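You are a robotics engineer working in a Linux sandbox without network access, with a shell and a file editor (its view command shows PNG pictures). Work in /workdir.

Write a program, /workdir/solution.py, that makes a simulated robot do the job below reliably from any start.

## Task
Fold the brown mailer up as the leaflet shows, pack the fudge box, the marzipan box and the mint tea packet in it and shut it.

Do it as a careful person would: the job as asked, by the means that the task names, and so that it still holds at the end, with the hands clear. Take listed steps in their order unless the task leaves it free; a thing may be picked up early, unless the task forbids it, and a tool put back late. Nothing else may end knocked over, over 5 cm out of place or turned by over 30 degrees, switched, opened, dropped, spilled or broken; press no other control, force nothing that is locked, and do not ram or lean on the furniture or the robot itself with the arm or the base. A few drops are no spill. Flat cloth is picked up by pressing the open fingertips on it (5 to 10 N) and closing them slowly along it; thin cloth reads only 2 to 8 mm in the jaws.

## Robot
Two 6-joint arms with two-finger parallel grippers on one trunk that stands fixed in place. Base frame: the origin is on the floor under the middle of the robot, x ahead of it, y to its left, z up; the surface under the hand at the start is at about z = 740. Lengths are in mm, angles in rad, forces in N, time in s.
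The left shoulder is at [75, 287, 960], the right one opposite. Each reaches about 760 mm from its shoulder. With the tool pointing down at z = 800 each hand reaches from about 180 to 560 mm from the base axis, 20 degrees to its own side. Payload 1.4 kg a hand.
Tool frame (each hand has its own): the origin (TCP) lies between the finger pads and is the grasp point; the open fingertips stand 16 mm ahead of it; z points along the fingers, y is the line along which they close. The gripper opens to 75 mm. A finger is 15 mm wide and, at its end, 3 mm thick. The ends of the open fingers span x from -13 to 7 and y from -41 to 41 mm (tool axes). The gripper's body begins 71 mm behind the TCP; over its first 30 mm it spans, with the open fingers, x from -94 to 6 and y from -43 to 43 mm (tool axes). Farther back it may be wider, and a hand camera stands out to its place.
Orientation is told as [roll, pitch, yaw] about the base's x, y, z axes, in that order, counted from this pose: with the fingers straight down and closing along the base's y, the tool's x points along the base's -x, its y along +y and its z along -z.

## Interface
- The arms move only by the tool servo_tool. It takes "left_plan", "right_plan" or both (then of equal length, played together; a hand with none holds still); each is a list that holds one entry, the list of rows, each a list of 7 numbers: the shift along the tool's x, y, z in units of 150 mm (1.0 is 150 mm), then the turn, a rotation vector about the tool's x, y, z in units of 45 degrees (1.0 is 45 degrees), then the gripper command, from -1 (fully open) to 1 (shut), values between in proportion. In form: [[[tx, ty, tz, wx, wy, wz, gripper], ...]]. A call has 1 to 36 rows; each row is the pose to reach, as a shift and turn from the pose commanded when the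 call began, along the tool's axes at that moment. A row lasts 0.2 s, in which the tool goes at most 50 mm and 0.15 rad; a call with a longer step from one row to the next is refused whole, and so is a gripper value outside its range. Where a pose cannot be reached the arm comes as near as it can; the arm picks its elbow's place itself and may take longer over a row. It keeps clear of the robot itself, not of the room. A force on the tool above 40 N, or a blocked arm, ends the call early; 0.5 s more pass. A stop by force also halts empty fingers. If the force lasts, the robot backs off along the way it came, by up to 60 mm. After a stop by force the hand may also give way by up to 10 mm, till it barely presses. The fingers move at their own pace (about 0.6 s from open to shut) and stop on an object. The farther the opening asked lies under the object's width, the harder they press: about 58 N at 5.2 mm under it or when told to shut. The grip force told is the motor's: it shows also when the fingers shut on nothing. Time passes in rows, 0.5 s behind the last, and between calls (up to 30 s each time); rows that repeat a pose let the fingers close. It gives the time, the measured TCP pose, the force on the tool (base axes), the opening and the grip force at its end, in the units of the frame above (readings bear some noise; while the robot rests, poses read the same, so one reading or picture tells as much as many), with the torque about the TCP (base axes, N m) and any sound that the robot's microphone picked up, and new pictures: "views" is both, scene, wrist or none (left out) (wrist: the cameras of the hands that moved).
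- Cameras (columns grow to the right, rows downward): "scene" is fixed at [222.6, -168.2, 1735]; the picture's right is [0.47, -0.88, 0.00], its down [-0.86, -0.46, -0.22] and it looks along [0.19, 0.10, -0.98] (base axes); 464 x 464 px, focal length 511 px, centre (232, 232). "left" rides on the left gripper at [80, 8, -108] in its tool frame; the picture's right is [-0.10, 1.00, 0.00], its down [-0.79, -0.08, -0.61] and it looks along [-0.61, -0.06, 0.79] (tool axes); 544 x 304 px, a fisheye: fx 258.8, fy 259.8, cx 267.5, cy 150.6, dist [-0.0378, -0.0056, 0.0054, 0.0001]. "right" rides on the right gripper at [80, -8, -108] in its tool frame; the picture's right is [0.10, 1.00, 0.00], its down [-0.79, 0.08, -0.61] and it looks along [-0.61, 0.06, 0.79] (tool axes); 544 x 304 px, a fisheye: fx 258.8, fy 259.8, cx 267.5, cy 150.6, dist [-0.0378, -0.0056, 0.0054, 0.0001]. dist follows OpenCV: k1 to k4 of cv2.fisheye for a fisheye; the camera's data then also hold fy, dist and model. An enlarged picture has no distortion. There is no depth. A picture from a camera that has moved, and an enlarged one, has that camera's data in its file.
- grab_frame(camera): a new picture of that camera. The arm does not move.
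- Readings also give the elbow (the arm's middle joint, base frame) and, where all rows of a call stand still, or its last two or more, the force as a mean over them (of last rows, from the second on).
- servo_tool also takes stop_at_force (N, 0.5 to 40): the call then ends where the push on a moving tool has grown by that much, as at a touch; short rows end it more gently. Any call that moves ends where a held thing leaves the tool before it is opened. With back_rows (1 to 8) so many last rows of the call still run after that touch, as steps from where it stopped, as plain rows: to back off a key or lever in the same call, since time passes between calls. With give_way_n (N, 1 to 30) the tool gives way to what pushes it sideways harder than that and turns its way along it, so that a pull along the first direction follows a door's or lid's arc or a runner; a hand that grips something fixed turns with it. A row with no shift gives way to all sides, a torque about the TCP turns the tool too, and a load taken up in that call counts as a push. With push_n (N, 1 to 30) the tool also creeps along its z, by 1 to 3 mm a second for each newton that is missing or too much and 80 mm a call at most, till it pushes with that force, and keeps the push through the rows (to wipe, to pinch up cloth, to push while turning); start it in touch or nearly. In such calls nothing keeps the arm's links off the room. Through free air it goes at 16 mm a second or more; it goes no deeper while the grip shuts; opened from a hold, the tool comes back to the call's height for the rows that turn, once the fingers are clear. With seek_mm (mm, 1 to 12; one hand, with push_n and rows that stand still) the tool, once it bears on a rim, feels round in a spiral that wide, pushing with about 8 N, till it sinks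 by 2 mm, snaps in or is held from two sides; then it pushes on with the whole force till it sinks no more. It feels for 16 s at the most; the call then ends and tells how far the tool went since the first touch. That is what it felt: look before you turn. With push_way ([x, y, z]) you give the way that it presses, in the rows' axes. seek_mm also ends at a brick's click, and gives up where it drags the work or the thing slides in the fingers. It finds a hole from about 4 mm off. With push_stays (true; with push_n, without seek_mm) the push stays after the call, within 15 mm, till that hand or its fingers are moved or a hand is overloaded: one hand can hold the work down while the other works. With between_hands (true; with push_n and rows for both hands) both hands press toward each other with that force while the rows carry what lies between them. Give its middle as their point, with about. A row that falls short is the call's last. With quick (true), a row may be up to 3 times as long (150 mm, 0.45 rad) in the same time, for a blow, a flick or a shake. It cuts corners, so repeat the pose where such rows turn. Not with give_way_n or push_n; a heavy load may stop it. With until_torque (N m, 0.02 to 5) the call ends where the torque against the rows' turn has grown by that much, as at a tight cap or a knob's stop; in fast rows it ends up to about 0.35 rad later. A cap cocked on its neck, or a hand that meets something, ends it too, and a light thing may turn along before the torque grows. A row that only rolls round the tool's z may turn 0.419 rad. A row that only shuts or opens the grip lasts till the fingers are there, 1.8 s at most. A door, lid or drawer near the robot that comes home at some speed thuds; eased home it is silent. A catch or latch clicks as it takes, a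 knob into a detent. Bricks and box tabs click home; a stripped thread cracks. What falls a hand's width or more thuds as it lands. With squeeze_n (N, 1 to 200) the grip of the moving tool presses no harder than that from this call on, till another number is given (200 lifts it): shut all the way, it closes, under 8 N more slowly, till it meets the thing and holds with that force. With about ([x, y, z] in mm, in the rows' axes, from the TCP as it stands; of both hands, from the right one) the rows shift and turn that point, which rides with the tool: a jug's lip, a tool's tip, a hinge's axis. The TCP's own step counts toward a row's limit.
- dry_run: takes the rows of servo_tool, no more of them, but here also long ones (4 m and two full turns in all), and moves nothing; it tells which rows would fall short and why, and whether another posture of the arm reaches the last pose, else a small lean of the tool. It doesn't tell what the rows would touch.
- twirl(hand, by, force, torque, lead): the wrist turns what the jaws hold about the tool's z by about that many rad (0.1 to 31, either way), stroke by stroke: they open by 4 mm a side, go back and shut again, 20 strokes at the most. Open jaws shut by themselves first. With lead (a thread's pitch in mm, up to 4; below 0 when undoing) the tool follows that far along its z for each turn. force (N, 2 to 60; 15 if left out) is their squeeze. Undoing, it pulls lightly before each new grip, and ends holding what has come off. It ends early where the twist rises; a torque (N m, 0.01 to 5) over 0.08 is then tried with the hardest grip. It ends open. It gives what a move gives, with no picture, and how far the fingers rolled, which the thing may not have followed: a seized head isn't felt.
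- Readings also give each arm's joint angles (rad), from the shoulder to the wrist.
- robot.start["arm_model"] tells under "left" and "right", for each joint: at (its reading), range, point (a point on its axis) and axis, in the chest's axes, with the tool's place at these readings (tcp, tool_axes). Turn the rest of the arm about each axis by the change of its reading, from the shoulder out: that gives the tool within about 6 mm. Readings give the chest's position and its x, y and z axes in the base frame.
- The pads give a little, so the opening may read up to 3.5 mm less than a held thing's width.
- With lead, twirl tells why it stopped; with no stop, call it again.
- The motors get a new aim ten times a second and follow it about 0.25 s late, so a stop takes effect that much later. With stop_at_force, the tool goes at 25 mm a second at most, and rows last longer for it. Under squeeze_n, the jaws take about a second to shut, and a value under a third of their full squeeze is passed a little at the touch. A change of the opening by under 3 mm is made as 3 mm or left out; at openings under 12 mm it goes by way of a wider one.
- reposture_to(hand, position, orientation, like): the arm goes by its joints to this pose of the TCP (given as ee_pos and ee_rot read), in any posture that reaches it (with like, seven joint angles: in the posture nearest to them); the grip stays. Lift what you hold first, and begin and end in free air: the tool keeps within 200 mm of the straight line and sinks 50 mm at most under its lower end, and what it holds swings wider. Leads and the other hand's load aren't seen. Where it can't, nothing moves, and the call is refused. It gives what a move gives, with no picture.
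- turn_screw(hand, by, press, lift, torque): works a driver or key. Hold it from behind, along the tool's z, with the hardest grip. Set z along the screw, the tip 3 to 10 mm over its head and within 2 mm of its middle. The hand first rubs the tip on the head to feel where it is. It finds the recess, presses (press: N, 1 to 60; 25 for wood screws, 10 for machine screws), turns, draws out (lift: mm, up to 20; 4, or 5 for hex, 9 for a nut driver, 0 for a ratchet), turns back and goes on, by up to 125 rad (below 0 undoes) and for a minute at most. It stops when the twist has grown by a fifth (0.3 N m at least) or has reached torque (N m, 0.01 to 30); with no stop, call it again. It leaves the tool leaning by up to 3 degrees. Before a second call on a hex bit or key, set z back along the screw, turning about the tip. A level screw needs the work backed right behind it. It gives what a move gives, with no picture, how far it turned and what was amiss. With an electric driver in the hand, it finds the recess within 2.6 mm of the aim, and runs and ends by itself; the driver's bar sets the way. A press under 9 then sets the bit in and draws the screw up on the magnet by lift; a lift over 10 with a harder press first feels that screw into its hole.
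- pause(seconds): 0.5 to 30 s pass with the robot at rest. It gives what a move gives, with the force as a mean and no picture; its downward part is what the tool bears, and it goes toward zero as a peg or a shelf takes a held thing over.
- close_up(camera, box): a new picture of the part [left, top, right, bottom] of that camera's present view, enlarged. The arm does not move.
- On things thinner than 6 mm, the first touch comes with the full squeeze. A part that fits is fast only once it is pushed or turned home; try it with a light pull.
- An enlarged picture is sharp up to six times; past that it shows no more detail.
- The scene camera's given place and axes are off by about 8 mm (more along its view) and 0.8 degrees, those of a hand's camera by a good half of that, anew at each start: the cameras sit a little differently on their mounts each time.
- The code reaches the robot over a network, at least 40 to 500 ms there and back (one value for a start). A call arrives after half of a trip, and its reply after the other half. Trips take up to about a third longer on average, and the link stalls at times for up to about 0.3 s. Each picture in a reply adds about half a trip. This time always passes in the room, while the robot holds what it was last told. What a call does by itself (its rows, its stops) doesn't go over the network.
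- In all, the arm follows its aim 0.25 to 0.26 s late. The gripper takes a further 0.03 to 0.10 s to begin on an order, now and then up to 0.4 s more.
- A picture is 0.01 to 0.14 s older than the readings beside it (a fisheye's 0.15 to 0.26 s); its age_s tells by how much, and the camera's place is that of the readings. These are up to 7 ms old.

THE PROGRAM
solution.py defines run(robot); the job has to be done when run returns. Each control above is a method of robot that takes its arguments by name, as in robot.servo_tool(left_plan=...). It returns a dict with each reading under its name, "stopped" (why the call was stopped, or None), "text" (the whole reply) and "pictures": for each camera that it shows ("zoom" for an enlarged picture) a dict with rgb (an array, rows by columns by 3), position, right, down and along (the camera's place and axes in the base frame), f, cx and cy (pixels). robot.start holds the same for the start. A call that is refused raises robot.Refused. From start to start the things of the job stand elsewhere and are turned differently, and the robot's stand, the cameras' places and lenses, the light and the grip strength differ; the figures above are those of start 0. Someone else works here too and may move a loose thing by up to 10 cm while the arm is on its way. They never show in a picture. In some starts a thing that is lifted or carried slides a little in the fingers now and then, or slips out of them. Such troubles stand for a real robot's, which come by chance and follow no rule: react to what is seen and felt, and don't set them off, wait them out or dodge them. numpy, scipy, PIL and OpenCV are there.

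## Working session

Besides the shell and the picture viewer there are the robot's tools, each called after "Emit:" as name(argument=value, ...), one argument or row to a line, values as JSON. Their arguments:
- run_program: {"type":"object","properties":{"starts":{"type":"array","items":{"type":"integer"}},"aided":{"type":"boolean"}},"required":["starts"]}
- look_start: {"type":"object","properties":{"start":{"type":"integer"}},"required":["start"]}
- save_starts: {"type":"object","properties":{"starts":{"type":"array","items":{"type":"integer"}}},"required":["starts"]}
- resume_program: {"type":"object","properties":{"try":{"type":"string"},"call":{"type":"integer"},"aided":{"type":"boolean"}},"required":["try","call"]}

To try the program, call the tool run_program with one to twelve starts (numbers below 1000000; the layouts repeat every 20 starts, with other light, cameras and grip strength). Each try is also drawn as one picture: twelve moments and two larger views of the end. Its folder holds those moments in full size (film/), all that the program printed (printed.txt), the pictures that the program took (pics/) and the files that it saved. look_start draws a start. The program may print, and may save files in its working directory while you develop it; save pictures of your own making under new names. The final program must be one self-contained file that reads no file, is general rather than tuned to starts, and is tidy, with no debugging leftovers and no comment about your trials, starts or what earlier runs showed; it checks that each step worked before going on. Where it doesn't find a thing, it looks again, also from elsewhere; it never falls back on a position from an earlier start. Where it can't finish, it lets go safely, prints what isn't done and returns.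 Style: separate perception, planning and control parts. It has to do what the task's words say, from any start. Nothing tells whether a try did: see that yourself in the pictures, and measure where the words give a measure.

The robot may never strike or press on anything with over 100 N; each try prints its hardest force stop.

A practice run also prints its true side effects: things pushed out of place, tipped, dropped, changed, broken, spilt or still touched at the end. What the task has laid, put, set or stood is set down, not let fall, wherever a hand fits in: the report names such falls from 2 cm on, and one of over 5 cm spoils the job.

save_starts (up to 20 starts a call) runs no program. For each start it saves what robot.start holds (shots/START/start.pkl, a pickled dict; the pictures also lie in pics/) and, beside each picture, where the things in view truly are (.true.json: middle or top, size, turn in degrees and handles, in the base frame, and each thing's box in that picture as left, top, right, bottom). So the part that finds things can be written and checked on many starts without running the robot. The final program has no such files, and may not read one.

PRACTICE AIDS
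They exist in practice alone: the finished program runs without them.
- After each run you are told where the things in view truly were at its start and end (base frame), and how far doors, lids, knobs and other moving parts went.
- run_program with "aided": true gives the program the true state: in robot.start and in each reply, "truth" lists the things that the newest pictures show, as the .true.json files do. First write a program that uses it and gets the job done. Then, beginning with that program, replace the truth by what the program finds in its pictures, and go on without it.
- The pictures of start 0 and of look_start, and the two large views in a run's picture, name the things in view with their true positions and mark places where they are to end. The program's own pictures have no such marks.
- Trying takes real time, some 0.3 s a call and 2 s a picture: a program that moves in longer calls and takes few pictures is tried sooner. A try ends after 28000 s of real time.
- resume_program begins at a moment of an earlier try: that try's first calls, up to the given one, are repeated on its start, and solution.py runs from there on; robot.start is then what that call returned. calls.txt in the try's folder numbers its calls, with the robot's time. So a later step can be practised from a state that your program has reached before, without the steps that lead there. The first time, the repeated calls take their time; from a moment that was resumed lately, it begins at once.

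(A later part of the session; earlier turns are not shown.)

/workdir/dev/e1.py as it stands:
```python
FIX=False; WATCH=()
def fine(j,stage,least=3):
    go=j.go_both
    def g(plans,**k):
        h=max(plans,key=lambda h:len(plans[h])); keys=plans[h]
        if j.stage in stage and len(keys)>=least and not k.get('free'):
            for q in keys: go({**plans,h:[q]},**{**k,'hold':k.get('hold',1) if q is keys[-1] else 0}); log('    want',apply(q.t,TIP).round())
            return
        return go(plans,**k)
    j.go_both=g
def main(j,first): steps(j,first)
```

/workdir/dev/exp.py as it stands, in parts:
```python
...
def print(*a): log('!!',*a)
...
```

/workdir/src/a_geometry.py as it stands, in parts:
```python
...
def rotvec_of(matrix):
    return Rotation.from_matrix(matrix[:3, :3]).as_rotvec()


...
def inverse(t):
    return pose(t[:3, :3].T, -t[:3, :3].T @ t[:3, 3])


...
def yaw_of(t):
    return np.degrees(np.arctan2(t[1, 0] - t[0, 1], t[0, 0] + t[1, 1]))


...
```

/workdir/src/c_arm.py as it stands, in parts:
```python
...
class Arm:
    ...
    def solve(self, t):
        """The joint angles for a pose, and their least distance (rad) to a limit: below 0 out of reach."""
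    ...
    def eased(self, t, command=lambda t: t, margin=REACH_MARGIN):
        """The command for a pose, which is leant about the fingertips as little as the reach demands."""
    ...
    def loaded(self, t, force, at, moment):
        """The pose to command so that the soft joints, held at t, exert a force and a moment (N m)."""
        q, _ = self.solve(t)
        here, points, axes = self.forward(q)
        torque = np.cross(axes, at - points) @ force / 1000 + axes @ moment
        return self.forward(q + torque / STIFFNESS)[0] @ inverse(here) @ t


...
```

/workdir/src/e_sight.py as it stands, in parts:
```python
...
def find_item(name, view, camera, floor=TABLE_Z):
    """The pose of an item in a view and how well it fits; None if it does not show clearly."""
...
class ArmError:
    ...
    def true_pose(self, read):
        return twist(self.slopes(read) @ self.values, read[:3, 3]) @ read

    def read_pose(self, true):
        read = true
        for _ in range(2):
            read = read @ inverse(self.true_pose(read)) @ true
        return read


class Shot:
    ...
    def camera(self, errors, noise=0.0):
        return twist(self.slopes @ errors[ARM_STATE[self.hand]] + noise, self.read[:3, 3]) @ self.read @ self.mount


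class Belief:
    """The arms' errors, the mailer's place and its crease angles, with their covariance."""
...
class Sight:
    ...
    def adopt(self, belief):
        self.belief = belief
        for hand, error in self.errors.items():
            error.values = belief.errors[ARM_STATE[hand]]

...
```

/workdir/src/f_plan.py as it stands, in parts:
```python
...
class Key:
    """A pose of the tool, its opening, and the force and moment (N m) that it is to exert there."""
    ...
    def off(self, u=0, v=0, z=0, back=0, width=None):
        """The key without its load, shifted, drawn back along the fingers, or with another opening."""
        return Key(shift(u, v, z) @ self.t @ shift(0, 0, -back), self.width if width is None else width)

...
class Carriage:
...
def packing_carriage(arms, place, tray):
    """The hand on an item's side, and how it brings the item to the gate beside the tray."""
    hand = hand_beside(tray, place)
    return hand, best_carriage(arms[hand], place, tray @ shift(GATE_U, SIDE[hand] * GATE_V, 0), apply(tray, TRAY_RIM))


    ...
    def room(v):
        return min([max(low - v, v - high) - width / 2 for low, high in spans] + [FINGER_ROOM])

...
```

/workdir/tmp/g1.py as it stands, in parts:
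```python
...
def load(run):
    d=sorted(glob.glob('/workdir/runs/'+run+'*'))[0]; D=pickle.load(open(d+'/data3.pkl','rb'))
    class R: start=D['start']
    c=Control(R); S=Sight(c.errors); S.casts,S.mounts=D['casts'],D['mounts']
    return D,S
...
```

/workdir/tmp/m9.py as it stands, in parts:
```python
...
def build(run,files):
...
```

View /workdir/tmp/a.png

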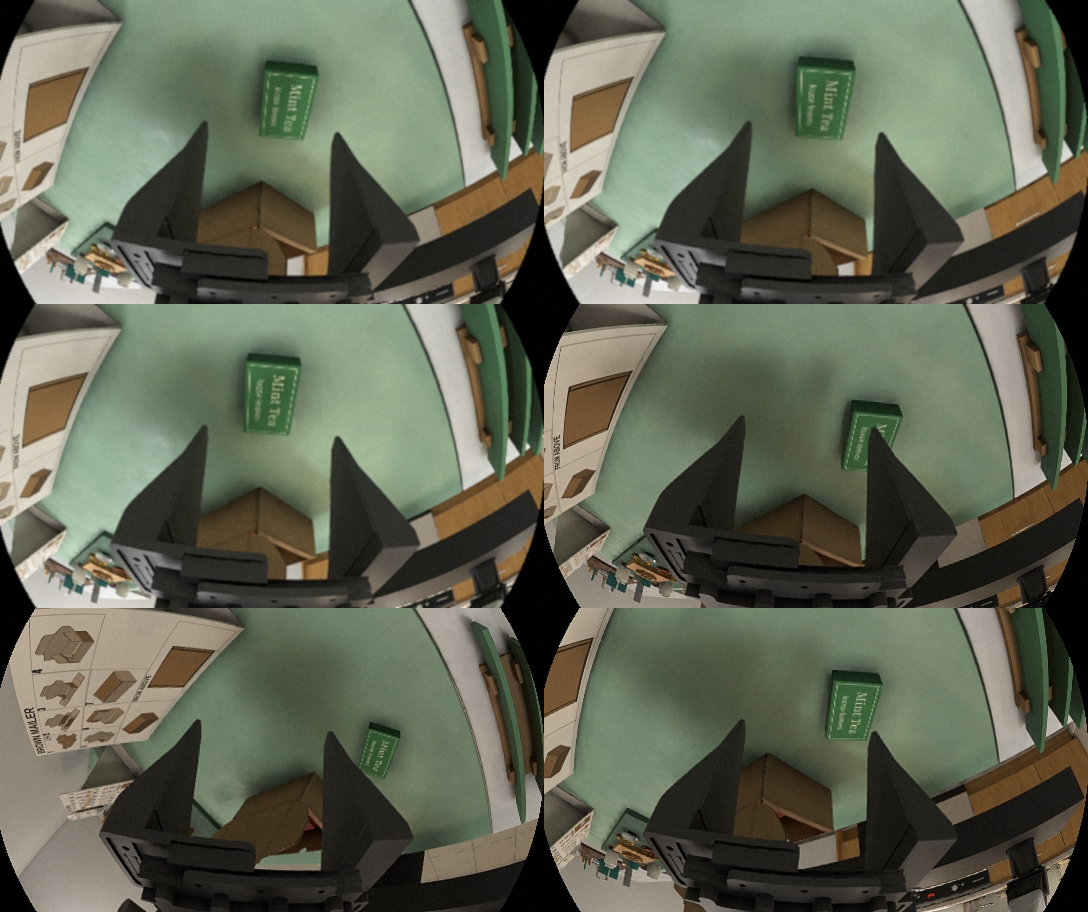

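```bash
cd /workdir && cat > tmp/m11.py <<'EOF'
exec(open('/workdir/tmp/m9.py').read().split("if __name__=='__main__':\n    S,b,shs")[0])
run='152_start41'; S,b,shs=build(run,['288_right','295_right','298_right'])
sts=pickle.load(open('runs/'+run+'/state3.pkl','rb')); st=[s for s in sts if s['stage']==10][2]; b=Belief(*st['belief']); S.adopt(b)
print(st['items'].keys(),st['frame'][:2,3],yaw_of(st['frame']))
for sh in shs:
    o=find_item('mint tea packet',sh.view,sh.camera(b.errors)); print(o[0],o[1][:2,3],yaw_of(o[1]))
    A=ARMS['right']; print(' read',sh.read[:3,3],A.solve(sh.read),A.room(sh.read),'true',S.errors['right'].true_pose(sh.read)[:3,3])
print(A.range)
p=st['items']['mint tea packet']; h,c=packing_carriage(ARMS,p,st['frame']); print(c.route[0][:3,3],yaw_of(c.route[0]),c.merit)
E=S.errors['right']
for z,back in ((170,0),(60,25),(45,0),(2,0)):
    k=Key(c.route[0]@c.grip,75).off(z=z,back=back); cm=A.eased(k.t,lambda t:A.loaded(E.read_pose(t),k.force,k.at,k.moment)); print(z,A.room(k.t),A.room(cm),cm[:3,3],k.t[:3,3],A.solve(cm)[0],np.degrees(np.linalg.norm(rotvec_of(inverse(cm)@k.t))))
EOF
python3 tmp/m11.py; grep -A8 "^fetch mint" runs/152_start41/log.txt | tail -22 | cut -c1-150 | head -22
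```

```text
dict_keys(['mint tea packet']) [385.88  45.93] 1.6238073703875098
0.9214932139534484 [ 533.05 -147.53] 132.71457064999927
 read [ 570.55 -163.09  849.32] (array([ 0.29,  1.07,  0.71,  1.34,  1.43, -2.03]), np.float64(0.025768584827874363)) 0.025768584827874363 true [ 570.6  -162.87  842.5 ]
0.9322852541816624 [ 555.3  -139.95] 133.95914069081883
 read [ 582.33 -159.71  849.56] (array([ 0.29,  1.1 ,  0.66,  1.32,  1.42, -2.01]), np.float64(0.042685673847859026)) 0.042685673847859026 true [ 582.51 -159.46  841.67]
0.8850591911498699 [ 551.34 -144.  ] 133.82765225565663
 read [ 570.2  -161.15  851.91] (array([ 0.3 ,  1.05,  0.75,  1.31,  1.46, -2.02]), np.float64(0.03736219616867986)) 0.03736219616867986 true [ 570.26 -161.24  844.68]
[[-2.58  3.02]
 [-1.54  2.06]
 [ 0.03  3.05]
 [-1.54  1.54]
 [ 0.03  3.11]
 [-2.06  2.06]]
[ 531.06 -148.41  740.  ] 133.98103269096575 1.0046677201909358
170 -0.35471149386553136 0.030602907926940093 [ 542.45 -162.47  935.96] [ 546.14 -164.03  928.41] [ 0.32  0.9   0.7   1.51  1.45 -2.02] 13.742730033173277
60 -0.20212587507170765 0.03861493454342678 [ 550.84 -167.2   846.87] [ 551.5  -169.59  842.19] [ 0.31  1.11  0.64  1.47  1.46 -2.02] 10.480515329583039
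45 -0.04451834504662511 0.0289597138927129 [ 546.82 -162.07  808.03] [ 546.14 -164.03  803.41] [ 0.3   1.08  0.86  1.27  1.41 -2.03] 8.19894423092487
2 -0.04451834504662511 0.028953422508758653 [ 547.74 -161.79  764.79] [ 546.14 -164.03  760.41] [ 0.3   1.13  0.92  1.15  1.41 -2.03] 8.193918671931744
#707.3 R[ 130. -214.   48.] F[ 8.  3. -1.] w70    
#710.3 R[ 125. -213.   22.] F[-2. -1.  5.] w70  row 6 (right hand): the force on the tool changed by as much  
#712.7 R[ 129. -213.   19.] F[-10.  -3.  20.] w69    
!! packing the mint tea packet: the fingers do not get down beside it
#715.2 R[ 166. -223.   65.] F[ 3.  1. -3.] w75    
#720.4 L[-49. 213. 174.] F[1. 1. 0.] w75 R[ -63. -212.  171.] F[ 2.  2. -1.] w75    
SURVEY n2 sh0.92  d[1. 4.]0.1 
fetch mint [-13.   5.] -1 at [ 534. -148.] yaw 133 merit 1.03 pitch 18 to [ 368. -161.]
#726.1 R[ 188. -206.   86.] F[-12.  -2.  -4.] w75    
!! packing the mint tea packet: it is not where it was
#728.7 R[ 219. -207.  156.] F[-8. -1. -6.] w75    
#733.6 L[-54. 213. 174.] F[ 1.  1. -0.] w75 R[-100. -222.  213.] F[4. 2. 1.] w75    
SURVEY n2 sh0.94  d[-0.  3.]0.3 
fetch mint [ 8. 12.] 0 at [ 555. -141.] yaw 134 merit 0.96 pitch 18 to [ 367. -161.]
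#739.4 R[ 176. -208.   89.] F[1. 1. 2.] w75    
#741.2 R[ 169. -206.   49.] F[-1.  0.  3.] w70    
#744.1 R[ 174. -203.    4.] F[-11.  -2.   1.] w70    
#748.0 R[ 181. -200.    3.] F[1. 2. 0.] w44/8    
#749.5 R[ 205. -194.   26.] F[ 5.  2. -4.] w44/8    
#755.7 R[ -45. -204.   31.] F[ 5.  2. -2.] w44/8    
#758.6 R[-18. -49.  73.] F[-5. -6. -0.] w44/7    
#762.1 R[-18. -51.  18.] F[-4. -5.  1.] w44/8    
```

```bash
cd /workdir; wc -l src/*.py; cat final.sh mk.sh; ls
```

```text
    97 src/a_geometry.py
    72 src/b_mailer.py
    94 src/c_arm.py
   301 src/d_vision.py
   299 src/e_sight.py
   433 src/f_plan.py
   106 src/g_control.py
   205 src/h_job.py
   620 src/i_steps.py
  2227 total
cat src/*.py > solution.py
cat src/*.py dev/exp.py dev/e1.py > solution.py
data
dev
final.sh
lg
mk.sh
old
pics
runs
shots
sm
solution.py
src
start0
tmp
```

```bash
cd /workdir; cat src/i_steps.py
```

```text
# ---------------------------------------------------------------- control: the job's steps

ROLLED = {"back ear": 90, "front ear": 90, "outer": 90, "top": 84, "inner": 96}


def each(crease, *angles, **others):
    """Outcomes that differ in one crease's angle."""
    return [{crease: angle, **others} for angle in angles]


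class Job(Bench):
    """The steps of the job. Each is attempted, checked by sight and attempted again if need be."""

    def __init__(self, robot):
        super().__init__(robot)
        self.packed = {}

    def attempt(self, what, action):
        try:
            action()
        except Hindered as trouble:
            print(f"{what}: {trouble}")
            self.get_clear(*SIDE)

    def achieve(self, what, done, action, outcomes=lambda: [{}], measure=(), tries=5):
        for _ in range(tries):
            if done():
                return
            self.attempt(what, self.square_up if self.has_strayed() else action)
            self.survey(outcomes(), measure)
        if not done():
            raise Unfinished(what)

    def lies_at(self, goal, slack=15.0):
        off = inverse(goal) @ self.frame
        return np.hypot(*off[:2, 3]) < slack and abs(yaw_of(off)) < slack / 3

    def toward(self, hand, x=None, y=None):
        """The motion, in a hand's planning axes, that brings the mailer square to a place."""
        here = self.frame[:3, 3]
        motion = inverse(self.frame) @ on_table(here[0] if x is None else x, here[1] if y is None else y, 0)
        return motion if hand == "left" else MIRROR @ motion @ MIRROR

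    def shifted(self, hand, motion):
        motion = motion if hand == "left" else MIRROR @ motion @ MIRROR
        self.frame = self.frame @ motion
        self.home = None if self.home is None else self.frame
        self.sight.adopt(self.sight.belief.assuming(box=self.sight.belief.box @ motion, slide=4))

    def has_front(self):
        return self.angles["front"] > 60

    def has_strayed(self):
        return self.home is not None and not self.lies_at(self.home, 36) and max(self.angles["lid"], self.angles["base"]) < 15

    def square_up(self):
        if not self.has_front():
            return self.slide_blank(self.home)
        self.shift_tray(np.clip(self.frame[1, 3], *WORK_Y) if self.locked else self.home[1, 3])

    def shift_tray(self, y):
        hand = self.near_hand()
        self.hold_front_wall(hand, self.angles["front"], 3, y)
        self.let_go(hand)

    # -- room to work

    def make_room(self):
        self.find_items(ITEMS)
        self.sight.ground.add([footprint(*item) for item in self.sight.items.items()])
        goal = work_place(self.frame, self.sight.items, self.sight.ground)
        for name in ITEMS:
            self.put_aside(name, goal)
        self.achieve("sliding the blank square", lambda: self.lies_at(goal), lambda: self.slide_blank(goal))
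        self.home = goal

    def slide_blank(self, goal):
        press, plans = 8, {}
        self.go_both({hand: [slide_key(120), slide_key(10)] for hand in SIDE}, free=True)
        for hand in SIDE:
            self.bear_down(hand, slide_key(0, press))
            plans[hand] = drag_keys(*(frame @ slide_key(3).on_side(hand).t for frame in (self.frame, goal)), press)
        self.move(plans, step=10, push_n=press)
        self.shifted("left", inverse(self.frame) @ goal)
        self.go_both({hand: [slide_key(8), slide_key(70)] for hand in SIDE}, free=True)

    # -- ears, back wall and front wall

    def fold_back_ear(self, hand):
        ear = f"{hand} back ear"
        self.achieve(f"folding the {ear}", lambda: self.angles[ear] > 76, lambda: self.work_back_ear(hand),
                     lambda: each(ear, 0, 12, 25, 45, 65, 85), [ear], tries=7)

    def pin(self, hand, place):
        self.approach(hand, press_key(place, 120).off(v=30), press_key(place, 60))
        self.go(hand, press_key(place, 10), press_key(place, 3, 3), step=12)
        self.bear_down(hand, press_key(place, 0, 22))

    def unpin(self, hand, place):
        self.go(hand, press_key(place, 5), press_key(place, 50).off(v=10), free=True)

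    def work_back_ear(self, hand):
        angle = self.angles[f"{hand} back ear"]
        self.pin(OTHER[hand], (75, 60))
        if angle < 11:
            self.lift_back_ear(hand)
        else:
            self.sweep_back_ear(hand, angle)
        self.unpin(OTHER[hand], (75, 60))

    def lift_back_ear(self, hand):
        keys = ear_lift()
        start = keys[0]

        def beside(v, z, force):
            return Key(start.off(v=v, z=z).t, start.width, force, start.at)

        def contact():
            return apply(self.tool(hand) @ inverse(start.t), start.at) - start.at

        self.approach(hand, start.off(v=30, z=120), start.off(v=10, z=50))
        self.go(hand, start.off(v=10, z=10), step=20)
        self.go(hand, beside(10, -1, -4 * UP), step=5)
        table = contact()[2] + 0.12 * (self.control.force(hand)[2] - 3)
        self.go(hand, beside(3, table, -5 * UP), beside(0, table, (0, -11, -7)), step=6)
        keys = [key.moved(shift(0, contact()[1], table)) for key in keys]
        self.go(hand, *keys, step=10, hold=10)
        self.go(hand, keys[-3].off(v=8), keys[-3].off(v=35, z=10), keys[-3].off(v=45, z=70), step=15, free=True)

    def sweep_back_ear(self, hand, angle):
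        keys = ear_sweep(angle, 148)
        self.approach(hand, keys[0].off(v=40, z=120), keys[0].off(v=22, z=45))
        self.go(hand, keys[0].off(v=20), keys[0], step=8)
        self.go(hand, *keys[1:], step=10, hold=25)
        self.go(hand, keys[-3], keys[-4].off(v=18), keys[-4].off(v=45, z=70), free=True)

    def fold_back_wall(self, lowest=33):
        """Raises the back wall so far that the lid's weight does not tip the mailer."""
        def done():
            return self.angles["back"] > lowest and (self.angles["base"] < 12 or not self.has_front())

        def outcomes():
            return each("back", 0, 20, 32, 45, base=0) + [{"back": angle, "base": angle} for angle in (15, 28, 42)]

        self.achieve("raising the back wall", done, self.raise_back_wall, outcomes, ["back"])

    def take_back_ear(self, hand, u, spin):
        self.grasp(hand, ear_grip(named(hand, self.angles), u, spin), back=50)
        return carried(self.tool(hand), BACK_EAR, named(hand, self.angles))

    def raise_back_wall(self):
        """One hand holds the base down while the other turns the wall up by its ear, as far as the wrist allows."""
        holder, wall = self.near_hand(), self.angles["back"]
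        hand, spin = OTHER[holder], min(wall + np.interp(abs(self.frame[1, 3]), (60, 120), (12, 7)), 42)
        if self.has_front():
            self.hold_front_wall(holder, self.angles["front"], 22)
        else:
            self.pin(holder, (0, 42))
        self.sight.adopt(self.sight.belief.assuming({"base": 0}, 1))
        grip, top = self.take_back_ear(hand, 84, spin), spin + 42
        self.go(hand, *(raising_key(grip, angle) for angle in np.linspace(wall + 12, top, 5)), step=6, hold=25)
        self.check_hold(hand)
        self.go(hand, *(back_wall_key(grip, sprung_back(top) + more, 2, 0) for more in (15, 2)), step=8)
        self.let_go(hand)
        if self.has_front():
            self.let_go(holder)
        else:
            self.unpin(holder, (0, 42))

    def fold_front_wall(self):
        def outcomes():
            back, ears = self.angles["back"], {f"{side} front ear": -3 for side in SIDE}
            return (each("front", 0, 30, 55, 70, 83, base=0, back=back - 3, **ears) + each("front", 0, 20, 83, base=back)
                    + [{"front": 83, "base": 18, "back": 18}])

        self.achieve("folding the front wall", lambda: self.angles["front"] > 78, self.work_front_wall, outcomes,
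                     ["front", "base"], tries=7)

    def work_front_wall(self):
        hand, tilt, wall, back = self.near_hand(), self.angles["base"], self.angles["front"], self.angles["back"]
        if tilt + wall < 30:
            self.approach(hand, lid_down_key(back, 30).off(u=-20, z=60), lid_down_key(back, 25))
            self.go(hand, *(lid_down_key(angle) for angle in np.linspace(back, 6, 4)), step=10)
            self.go(hand, lid_down_key(6).off(z=130), free=True)
            return
        self.grasp(hand, tipped_front_grip(tilt, wall), back=44)
        self.shifted(hand, self.toward(hand, OVERFOLD_X))
        raising = [(tilt, 40, 0.3), (0.6 * tilt, 62, 0.45), (3 + 0.1 * tilt, 86, 0.55), (2, 100, 0.6)]
        self.go(hand, *(front_wall_key(*row) for row in raising if row[1] > wall), step=15)
        self.check_hold(hand)
        self.go(hand, front_wall_key(2, 118, 0.7), front_wall_key(0, 130, 0.75), front_wall_key(0, 144, 0.85), hold=28)
        self.check_hold(hand)
        self.go(hand, front_wall_key(1, 120, 0.5))
        self.shifted(hand, self.toward(hand, WORK_X))
        self.go(hand, front_wall_key(2, 105, 0.3), front_wall_key(1, 86, 0))
        self.let_go(hand)

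    def hold_front_wall(self, hand, wall, press, y=None):
        """Grips the front wall, sets the mailer square and bears down on it."""
        self.grasp(hand, front_grip(self.angles["base"], self.angles["front"], 36, 31, 28, 28))
        t = carried(self.tool(hand), "front", self.angles)({"front": wall})
        self.shifted(hand, self.toward(hand, WORK_X, y))
        self.sight.adopt(self.sight.belief.assuming({"base": 0}))
        self.go(hand, Key(t, 0).off(z=3), step=15)
        self.bear_down(hand, Key(t, 0, -press * UP, (-BASE_U, 31, 0)))
        self.check_hold(hand)

    def fold_front_ear(self, hand):
        ear = f"{hand} front ear"
        self.achieve(f"folding the {ear}", lambda: self.angles[ear] > 77, lambda: self.sweep_front_ear(hand),
                     lambda: each(ear, 0, 30, 55, 70, 85), [ear])

    def sweep_front_ear(self, hand):
        keys = front_ear_sweep(self.angles[f"{hand} front ear"], 136)
        self.hold_front_wall(OTHER[hand], 85, 22)
        self.approach(hand, keys[0].off(back=130, width=OPEN), keys[0].off(back=70, width=OPEN))
        self.go(hand, keys[0].off(back=60, width=OPEN), keys[0].off(back=60), keys[0], step=20)
        self.go(hand, *keys[1:], step=12, hold=25)
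        self.check_hold(OTHER[hand])
        clear = front_ear_sweep(60, 146)[0]
        self.go(hand, keys[-2], front_ear_sweep(100, 146)[0], clear, clear.off(v=30, z=70), step=15, free=True)
        self.let_go(OTHER[hand])

    # -- side walls

    def is_rolled(self, side):
        return self.angles[f"{side} outer"] > 80 and self.angles[f"{side} top"] + self.angles[f"{side} inner"] > 165

    def side_outcomes(self, side):
        rolled = {"back": 90, "front": 89, **{f"left {part}": angle for part, angle in ROLLED.items()}}
        sprung = [{"left outer": outer, "left top": top, "left inner": inner}
                  for outer, top, inner in ((0, 0, 0), (3, 70, 5), (20, 5, 5), (45, 10, 5), (45, 45, 25), (50, 45, 65))]
        return [named(side, outcome) for outcome in [rolled] + sprung]

    def roll_side(self, side):
        clicks = self.control.clicks
        self.achieve(f"rolling the {side} wall", lambda: self.is_rolled(side), lambda: self.roll(side),
                     lambda: self.side_outcomes(side), [f"{side} outer"], tries=6)
        self.lock({f"{side} {part}": angle for part, angle in ROLLED.items()})
        if self.is_rolled(OTHER[side]):
            self.lock({"base": 0, "front": 89.5, "back": 90})
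        for _ in range(2):
            if self.control.clicks < clicks + 2:
                self.attempt(f"pressing the {side} wall home", lambda: (self.clamp(side), self.press_home(side)))
                self.survey()

    def hold_back_wall(self, hand):
        """Grips a back ear and holds the back wall a little short of upright, so that the side wall passes it freely."""
        wall = self.angles["back"]
        grip, limit = self.take_back_ear(hand, 94, min(wall - self.angles["base"], 44)), min(wall, 44) + 40

        def key(angle, press, pull):
            return back_wall_key(grip, angle, press, pull, limit).moved(shift(3 * UP))

        rows = [(wall + 3, 5, 1), (60, 10, 3), (72, 13, 5), (limit, 15, 6)]
        self.go(hand, *(key(*row) for row in rows if row[0] > wall), step=6)
        self.check_hold(hand)
        self.go(hand, key(90, 20, 8), step=5, hold=8, squeeze_n=26, push_n=20)
        self.go(hand, key(90, 20, 8), hold=3, squeeze_n=200)
        self.check_hold(hand)
        return Holder(leant_back(self.tool(hand), 6), (BASE_U, 85, 0), 20, 0.7)

    def release_back_ear(self, hand):
        """Opens inwards and leaves upwards, so as not to bend the front ear out."""
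        key = Key(self.tool(hand), 0)
        opened = key.off(v=-4, width=16)
        self.go(hand, key, opened, opened, opened.off(z=30, back=10), opened.off(z=50, back=40), free=True, squeeze_n=200)

    def clamp(self, hand):
        """Grips a rolled wall."""
        key = clamp_key(width=40)
        self.approach(hand, key.off(z=140), key.off(z=70))
        self.go(hand, key, step=15)
        self.go(hand, key.off(width=0), hold=4, squeeze_n=200)
        self.check_hold(hand)

    def hold_rolled_wall(self, hand):
        self.clamp(hand)
        return Holder(self.tool(hand), (10, 85, 0), 18, 0)

    def squeeze_wall(self, hand):
        """Shuts the jaws till the inner wall lies against the outer one; lifts a little if its tabs catch on the base."""
        for lift in (0, 4, 8, 4):
            keys = [key.moved(shift(lift * UP)) for key in (clamp_key(20, push=5), clamp_key(push=3))]
            self.go(hand, *keys, hold=6, squeeze_n=200)
            self.check_hold(hand)
            if self.control.width(hand) < ROLLED_WIDTH:
                return
        raise Hindered("the inner wall does not come upright")

    def press_home(self, hand):
        """With the jaws lightly round a rolled wall, the palm presses on it till its two tabs click."""
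        clicks = self.control.clicks
        self.go(hand, clamp_key(), hold=3, squeeze_n=12)
        if self.control.grip(hand) > 22:
            self.go(hand, clamp_key(14), clamp_key(), hold=5, squeeze_n=200)
            self.go(hand, clamp_key(), hold=3, squeeze_n=12)
        depth = beyond = 0
        for _ in range(30):
            force = np.linalg.norm(self.control.force(hand))
            beyond += self.control.clicks > clicks + 1
            if beyond > 3 or beyond and force > 28:
                break
            depth += np.interp(force, (14, 22, 30, 32), (1, 0.5, 0.4, 0))
            self.go(hand, clamp_key(press=min(3 * depth, 24)).moved(shift(-depth * UP)), hold=5 if force > 26 else 1)
        self.go(hand, clamp_key(), hold=3, squeeze_n=200)
        self.let_go(hand, 30, 90)

    def roll(self, hand):
        holder, sweep, clicks = OTHER[hand], roll_sweep(), self.control.clicks
        by_ear, ear = not self.is_rolled(holder), f"{hand} front ear"
        if self.angles[f"{hand} outer"] < 20:
            self.survey(each(ear, self.angles[ear], 68, 50), [ear])
< truncated lines 316-346 >
...           self.sight.spot_items(self.shots_from(lookout), missing)
        if not self.resting:
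            self.rest(*SIDE)
        for name in set(names) - set(self.sight.items):
            raise Unfinished(f"the {name} was not found")

    def place_of(self, name):
        self.find_items([name])
        return self.sight.items[name]

    def fetch(self, name, hand, carriage):
        """Takes an item after a close look at it and brings it along its route."""
        seen, expected = self.sight.items, carriage.route[0]
        if OTHER[hand] not in self.resting:
            self.rest(OTHER[hand])
        del seen[name]
        above = Key(expected @ carriage.grip, OPEN)
        self.move({hand: [above.off(z=170), above.off(z=60, back=25)]}, step=45, hold=2, free=True, views="wrist")
        if not self.sight.spot_items(self.shots([hand]), [name]) or distance(seen[name], expected) > 20:
            raise Hindered("it is not where it was")
        place = seen.pop(name)
        place = place @ turn(UP, 180 * (abs(yaw_of(inverse(expected) @ place)) > 90))
        key = Key(place @ carriage.grip, min(OPEN, ITEMS[name][1] + 26))
        self.move({hand: [key.off(z=45)]})
        if not self.lower(hand, key.off(z=2)):
            seen[name] = place
            raise Hindered("the fingers do not get down beside it")
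        self.move({hand: [key.off(z=2, width=0)]}, hold=5, squeeze_n=10)
        route = [Key(t @ carriage.grip, 0) for t in carriage.route[2:]]
        if not (self.carry(name, hand, [key.off(z=CARRY_Z, width=0)], step=15) and self.carry(name, hand, route)):
            self.put_down(name, hand)
            raise Hindered("it was held up on its way")

    def check_item(self, name, hand):
        if abs(self.control.width(hand) - ITEMS[name][1]) > 6:
            raise Hindered("it is not in the hand")

    def carry(self, name, hand, keys, **options):
        """Leads a held item through keys; tells whether it got to the end."""
        arrived = self.control.move({hand: keys}, through_slips=False, **options)
        self.check_item(name, hand)
        return arrived

    def lower(self, hand, *keys):
        """Goes down gently till a touch; tells whether the hand got about as low as the last key."""
        for _ in range(3):
            higher = [key for key in keys[:-1] if key.t[2, 3] < self.control.tool(hand)[2, 3]]
            self.control.move({hand: higher + [keys[-1]]}, step=10, through_slips=False, stop_at_force=18)
            if self.control.tool(hand)[2, 3] < keys[-1].t[2, 3] + 6:
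                return True
            if self.control.force(hand)[2] > 11 or "left the tool" in str(self.control.reading["stopped"]):
                break
        return False

    def put_down(self, name, hand):
        """Sets a held item on the table below it and lets go."""
        here = Key(self.control.tool(hand), 0)
        self.lower(hand, here.off(z=TABLE_Z + 5 - apply(here.t, TIP)[2]))
        self.check_item(name, hand)
        opened = Key(self.control.tool(hand), ITEMS[name][1] + 16)
        self.move({hand: [opened, opened, opened.off(z=90, width=OPEN)]}, free=True)

    def best_move(self, name, box, areas, obstacles):
        """The hand and the carriage that bring an item to the handiest free place; None if there is no such place."""
        place = self.place_of(name)
        hand, spots = hand_beside(box, place), free_spots(name, self.sight.items, self.sight.ground, box, areas)
        carriages = [best_carriage(self.control.arms[hand], place, spot, obstacles, FETCHING_PITCHES)
                     for spot in spots[:3] + spots[3::8]]
        return (hand, max(carriages, key=lambda way: way.feasible or way.merit)) if spots else None

    def set_down(self, name, hand, carriage):
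        self.fetch(name, hand, carriage)
        self.put_down(name, hand)
        self.sight.items[name] = shift(-CARRY_Z * UP) @ carriage.route[-1]

    def put_aside(self, name, goal):
        """Moves an item that is in the way, or that the upright lid would screen."""
        def move():
            place, areas = self.place_of(name), work_areas(self.frame, goal)
            screened = place[0, 3] > WORK_X and not packing_carriage(self.control.arms, place, on_table(WORK_X, goal[1, 3], 0))[1].feasible
            return (screened or in_the_way(name, place, areas)) and self.best_move(name, goal, areas, np.zeros((0, 3)))

        self.achieve(f"putting the {name} aside", lambda: not move(), lambda: self.set_down(name, *move()))

    def pack(self, name):
        """Packs an item; if the hand has no room for that, first moves the item or the tray."""
        arms, place = self.control.arms, self.place_of(name)
        corners = apply(inverse(self.frame), footprint(name, place))
        if (abs(corners.mean(0)[:2]) < (BASE_U, BASE_V)).all():
            self.packed[name] = corners[:, 1].min(), corners[:, 1].max()
            return
        hand, carriage = packing_carriage(arms, place, self.frame)
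        if not carriage.feasible:
            move, y = self.best_move(name, self.frame, [], apply(self.frame, TRAY_RIM)), handier_y(arms, place, self.frame)
            if y is not None and not (move and move[1].feasible):
                return self.shift_tray(y)
            if move and move[1].merit > carriage.merit:
                return self.set_down(name, *move)
        self.fetch(name, hand, carriage)
        self.lay_in(name, hand, carriage.grip)

    def lay_in(self, name, hand, grip):
        """Lifts a held item over the side wall and lays it in a free slot; if it is held up, takes it out again."""
        side, (v, floor) = SIDE[hand], free_slot(name, self.packed.values())
        roll = 8 * np.sign(v) * (abs(v) > 20)

        def over(u, v, z, roll=0):
            return Key(self.frame @ shift(u, v, CARD + z) @ turn(X, roll) @ grip, 0)

        way_in = [over(GATE_U, side * 160, CARRY_Z), over(-22, side * 155, 76), over(-15, v, 76), over(0, v, 68)]
        low, goal = floor + 3 + 0.35 * abs(roll), clear_of_wings(name, v)
        arrived = self.carry(name, hand, way_in) and self.lower(hand, over(2, v, 35, roll), over(2, v, low + 6, roll))
        self.check_item(name, hand)
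        if not arrived:
            here = Key(self.control.tool(hand), 0)
            way_out = [over(-22, side * 160, 84), over(GATE_U, side * GATE_V, 84), over(GATE_U, side * GATE_V, CARRY_Z)]
            self.carry(name, hand, [here.off(z=way_out[0].t[2, 3] - here.t[2, 3])] + way_out)
            self.put_down(name, hand)
            raise Hindered("it does not go in")
        end = over(2, goal, low, roll)
        self.carry(name, hand, [over(2, goal + 1.5 * np.sign(goal - v), low + 6, roll)] * 3 + [end], step=3)
        end = end.off(width=ITEMS[name][1] + 6)
        self.move({hand: [end]}, hold=2)
        self.move({hand: [end.off(u=-7, z=24), end.off(back=60), end.off(back=110)]}, free=True)

    def is_packed(self, name):
        """Looks into the tray for an item that is not known to lie elsewhere."""
        if name not in self.packed and name not in self.sight.items:
            hand = self.near_hand()
            self.go(hand, TRAY_LOOKOUT, step=45, hold=2, free=True, views="wrist")
            shots = self.shots([hand])
            self.sight.refine(shots, self.sight.belief.assuming(self.folded_creases(), 2, slide=2))
            span = self.sight.span_in_tray(name, shots[0])
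            self.packed.update({name: span} if span else {})
            self.rest(hand)
        return name in self.packed

    def pack_items(self):
        def awkward(item):
            return not (self.is_packed(item) or packing_carriage(self.control.arms, self.place_of(item), self.frame)[1].feasible)

        for name in sorted(ITEMS, key=awkward):
            self.achieve(f"packing the {name}", lambda: self.is_packed(name), lambda: self.pack(name), tries=7)

    # -- flap, wings and lid

    def fold_flap(self):
        self.achieve("folding the tuck flap", lambda: self.angles["flap"] > 45, self.bend_flap,
                     lambda: [{"lid": 0, "flap": flap} for flap in (0, 30, 55)], ["flap", "lid"])

    def bend_flap(self):
        hand, holder = "left", "right"
        self.hold_front_wall(holder, self.angles["front"], 18, 30)
        self.grasp(hand, flap_grip(self.angles["lid"], self.angles["flap"], 40), back=50)
        self.go(hand, flap_grip(-8, 30, 0, 0.3, 4), flap_grip(-18, 70, 0, 0.4, 6), flap_grip(-30, 100, 0, 0.5, 7), hold=25)
        self.go(hand, flap_grip(-10, 75, 0, 0.2, 1), flap_grip(12, 54, 0, 0, -2))
        self.let_go(hand)
        self.let_go(holder)

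    def fold_wing(self, hand):
        wing = f"{hand} wing"
        self.achieve(f"folding the {wing}", lambda: self.angles[wing] > 93, lambda: self.sweep_wing(hand),
                     lambda: each(wing, 0, 35, 60, 80, 100), [wing])

    def sweep_wing(self, hand):
        self.hold_front_wall(OTHER[hand], self.angles["front"], 18, 30 * SIDE[hand])
        keys = wing_sweep(self.angles["lid"], self.angles[f"{hand} wing"])
        self.go(hand, keys[0].off(v=60, z=130), keys[0].off(v=40), keys[0], free=True)
        self.go(hand, *keys[1:], step=12, hold=25)
        opened = wing_key(self.angles["lid"], 100, 56)
        self.go(hand, keys[-3], opened, opened.off(v=50, z=10), free=True)
        self.let_go(OTHER[hand])

    def is_shut(self):
        """Looks from low beside the mailer, where even a slightly raised lid stands out."""
        if self.angles["lid"] > 76:
            self.go("left", LID_LOOKOUT, step=40, hold=2, free=True, views="wrist")
            priors = [self.sight.belief.knowing({"flap": 161 - 0.8 * lid}).assuming({"lid": lid}, 4, slide=2)
                      for lid in (79, 85, 91)]
            self.sight.adopt(self.sight.likeliest(self.shots(["left"]), priors))
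            self.rest("left")
        return self.angles["lid"] > 86.5

    def shut_lid(self):
        def outcomes():
            return [{"lid": lid, "flap": flap} for lid, flap in ((0, 55), (15, 58), (30, 60), (45, 62), (55, 48), (70, 100), (90, 88))]

        self.achieve("shutting the lid", self.is_shut, self.tuck, outcomes, ["lid"], tries=6)

    def tuck(self):
        hand, lid = "left", self.angles["lid"]
        try:
            if lid < 64:
                self.draw_lid_down(hand, lid)
                self.tuck_flap(hand, "right", lid)
            else:
                self.approach(hand, lid_key(lid, 0).off(z=90), lid_key(lid, 0).off(z=40))
            self.go(hand, lid_key(82, 9, 0), lid_key(90, 10), step=5)
            self.go(hand, lid_key(90, 20), step=5, hold=25)
            self.go(hand, lid_key(88, 0), step=6)
        finally:
            here = Key(self.tool(hand), OPEN)
            self.go(hand, here, here, here.off(z=20), here.off(z=225 - here.t[2, 3]), step=20, free=True)

    def draw_lid_down(self, hand, rest):
        above = tuck_key(rest, self.angles["flap"], leverage(rest), gap=16)
        self.approach(hand, above.off(z=60), above)
        lid, flap = self.angles["lid"], self.angles["flap"]
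        rows = [(lid, flap + 5)] + [row for row in ((14, flap + 12), (30, flap + 16), (45, flap + 22)) if row[0] > lid + 2]
        self.go(hand, *(tuck_key(*row, leverage(rest)) for row in rows), step=10, hold=2, views="wrist")

    def pinched(self, hand):
        """The angles of lid and flap between the fingers: as the hand's camera sees them, else as the fingertips lie."""
        lid, flap = pinched_angles(self.tool(hand), self.control.width(hand))
        priors = [self.sight.belief.assuming({"lid": lid + ahead}, 4, slide=2).assuming({"flap": flap - 2.5 * ahead})
                  for ahead in (0, 6, 12)]
        fit = self.sight.likeliest(self.shots([hand]), priors)
        return (fit.angles["lid"], fit.angles["flap"]) if fit.share > 0.6 and fit.doubt("flap") < 4 else (lid, flap)

    def tuck_flap(self, hand, stop, rest):
        """Pinches the flap in till it clears the front wall and lowers the lid, while the other hand backs the mailer."""
        def pinch(*rows):
            self.go_both({hand: [pinch_key(*row, leverage(rest)) for row in rows],
                          stop: [backstop_key(0, max(push - 2, 1)) for *_, push in rows]}, step=5, hold=2, views="wrist")
            return self.pinched(hand)

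        lid, flap = self.pinched(hand)
        self.go(stop, backstop_key(40).off(v=120, z=120), backstop_key(25).off(z=60), backstop_key(10), free=True)
        self.go(stop, backstop_key(2), step=6)
        for high, bend, push in pinch_rows(rest, flap):
            lid, flap = pinch((high, bend, push))
            if flap > TUCKING_FLAP or lid > 72:
                break
        if flap < TUCKING_FLAP - 4 or lid < high - 7:
            raise Hindered("the corner does not sit between the fingers")
        lid, flap = pinch((56, bend, push), (64, bend, push))
        if lid < 58 or flap < TUCKING_FLAP - 7:
            raise Hindered("the flap does not go in behind the front wall")
        keys = [pinch_key(71, bend - 6, push - 3, leverage(rest)), lid_key(73, 6, 20, 56, 2), lid_key(75, 6, 10, 66), lid_key(78, 7, 4)]
        self.go_both({hand: keys, stop: [backstop_key(0, max(push - 5, 1)), backstop_key(0, 1)]}, step=6)
        self.go(stop, backstop_key(15), backstop_key(25).off(z=70))
        self.rest(stop)

    def withdraw(self, refusal):
        try:
            self.get_clear(*SIDE)
            self.rest(*SIDE)
        except (Hindered, refusal) as trouble:
            print(f"The hands could not be drawn back: {trouble}")

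    def steps(self):
        return [("find the blank", self.calibrate), ("make room", self.make_room),
                ("fold the left back ear", lambda: self.fold_back_ear("left")),
                ("fold the right back ear", lambda: self.fold_back_ear("right")),
                ("raise the back wall", self.fold_back_wall), ("raise the front wall", self.fold_front_wall),
                ("fold the left front ear", lambda: self.fold_front_ear("left")),
                ("fold the right front ear", lambda: self.fold_front_ear("right")),
                ("roll the first side wall", lambda: self.roll_side(self.near_hand())),
                ("roll the second side wall", lambda: self.roll_side("right" if self.is_rolled("left") else "left")),
                ("pack the items", self.pack_items), ("fold the tuck flap", self.fold_flap),
                ("fold the right wing", lambda: self.fold_wing("right")),
                ("fold the left wing", lambda: self.fold_wing("left")), ("shut the lid", self.shut_lid)]


def run(robot):
    job = Job(robot)
    steps = job.steps()
    for index, (_, step) in enumerate(steps):
        try:
            step()
        except (Unfinished, Hindered, robot.Refused) as trouble:
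            print(f"Giving up ({trouble}). Not done: " + ", ".join(what for what, _ in steps[index:]))
            job.withdraw(robot.Refused)
            return
    print("The mailer is folded, packed and shut.")
```

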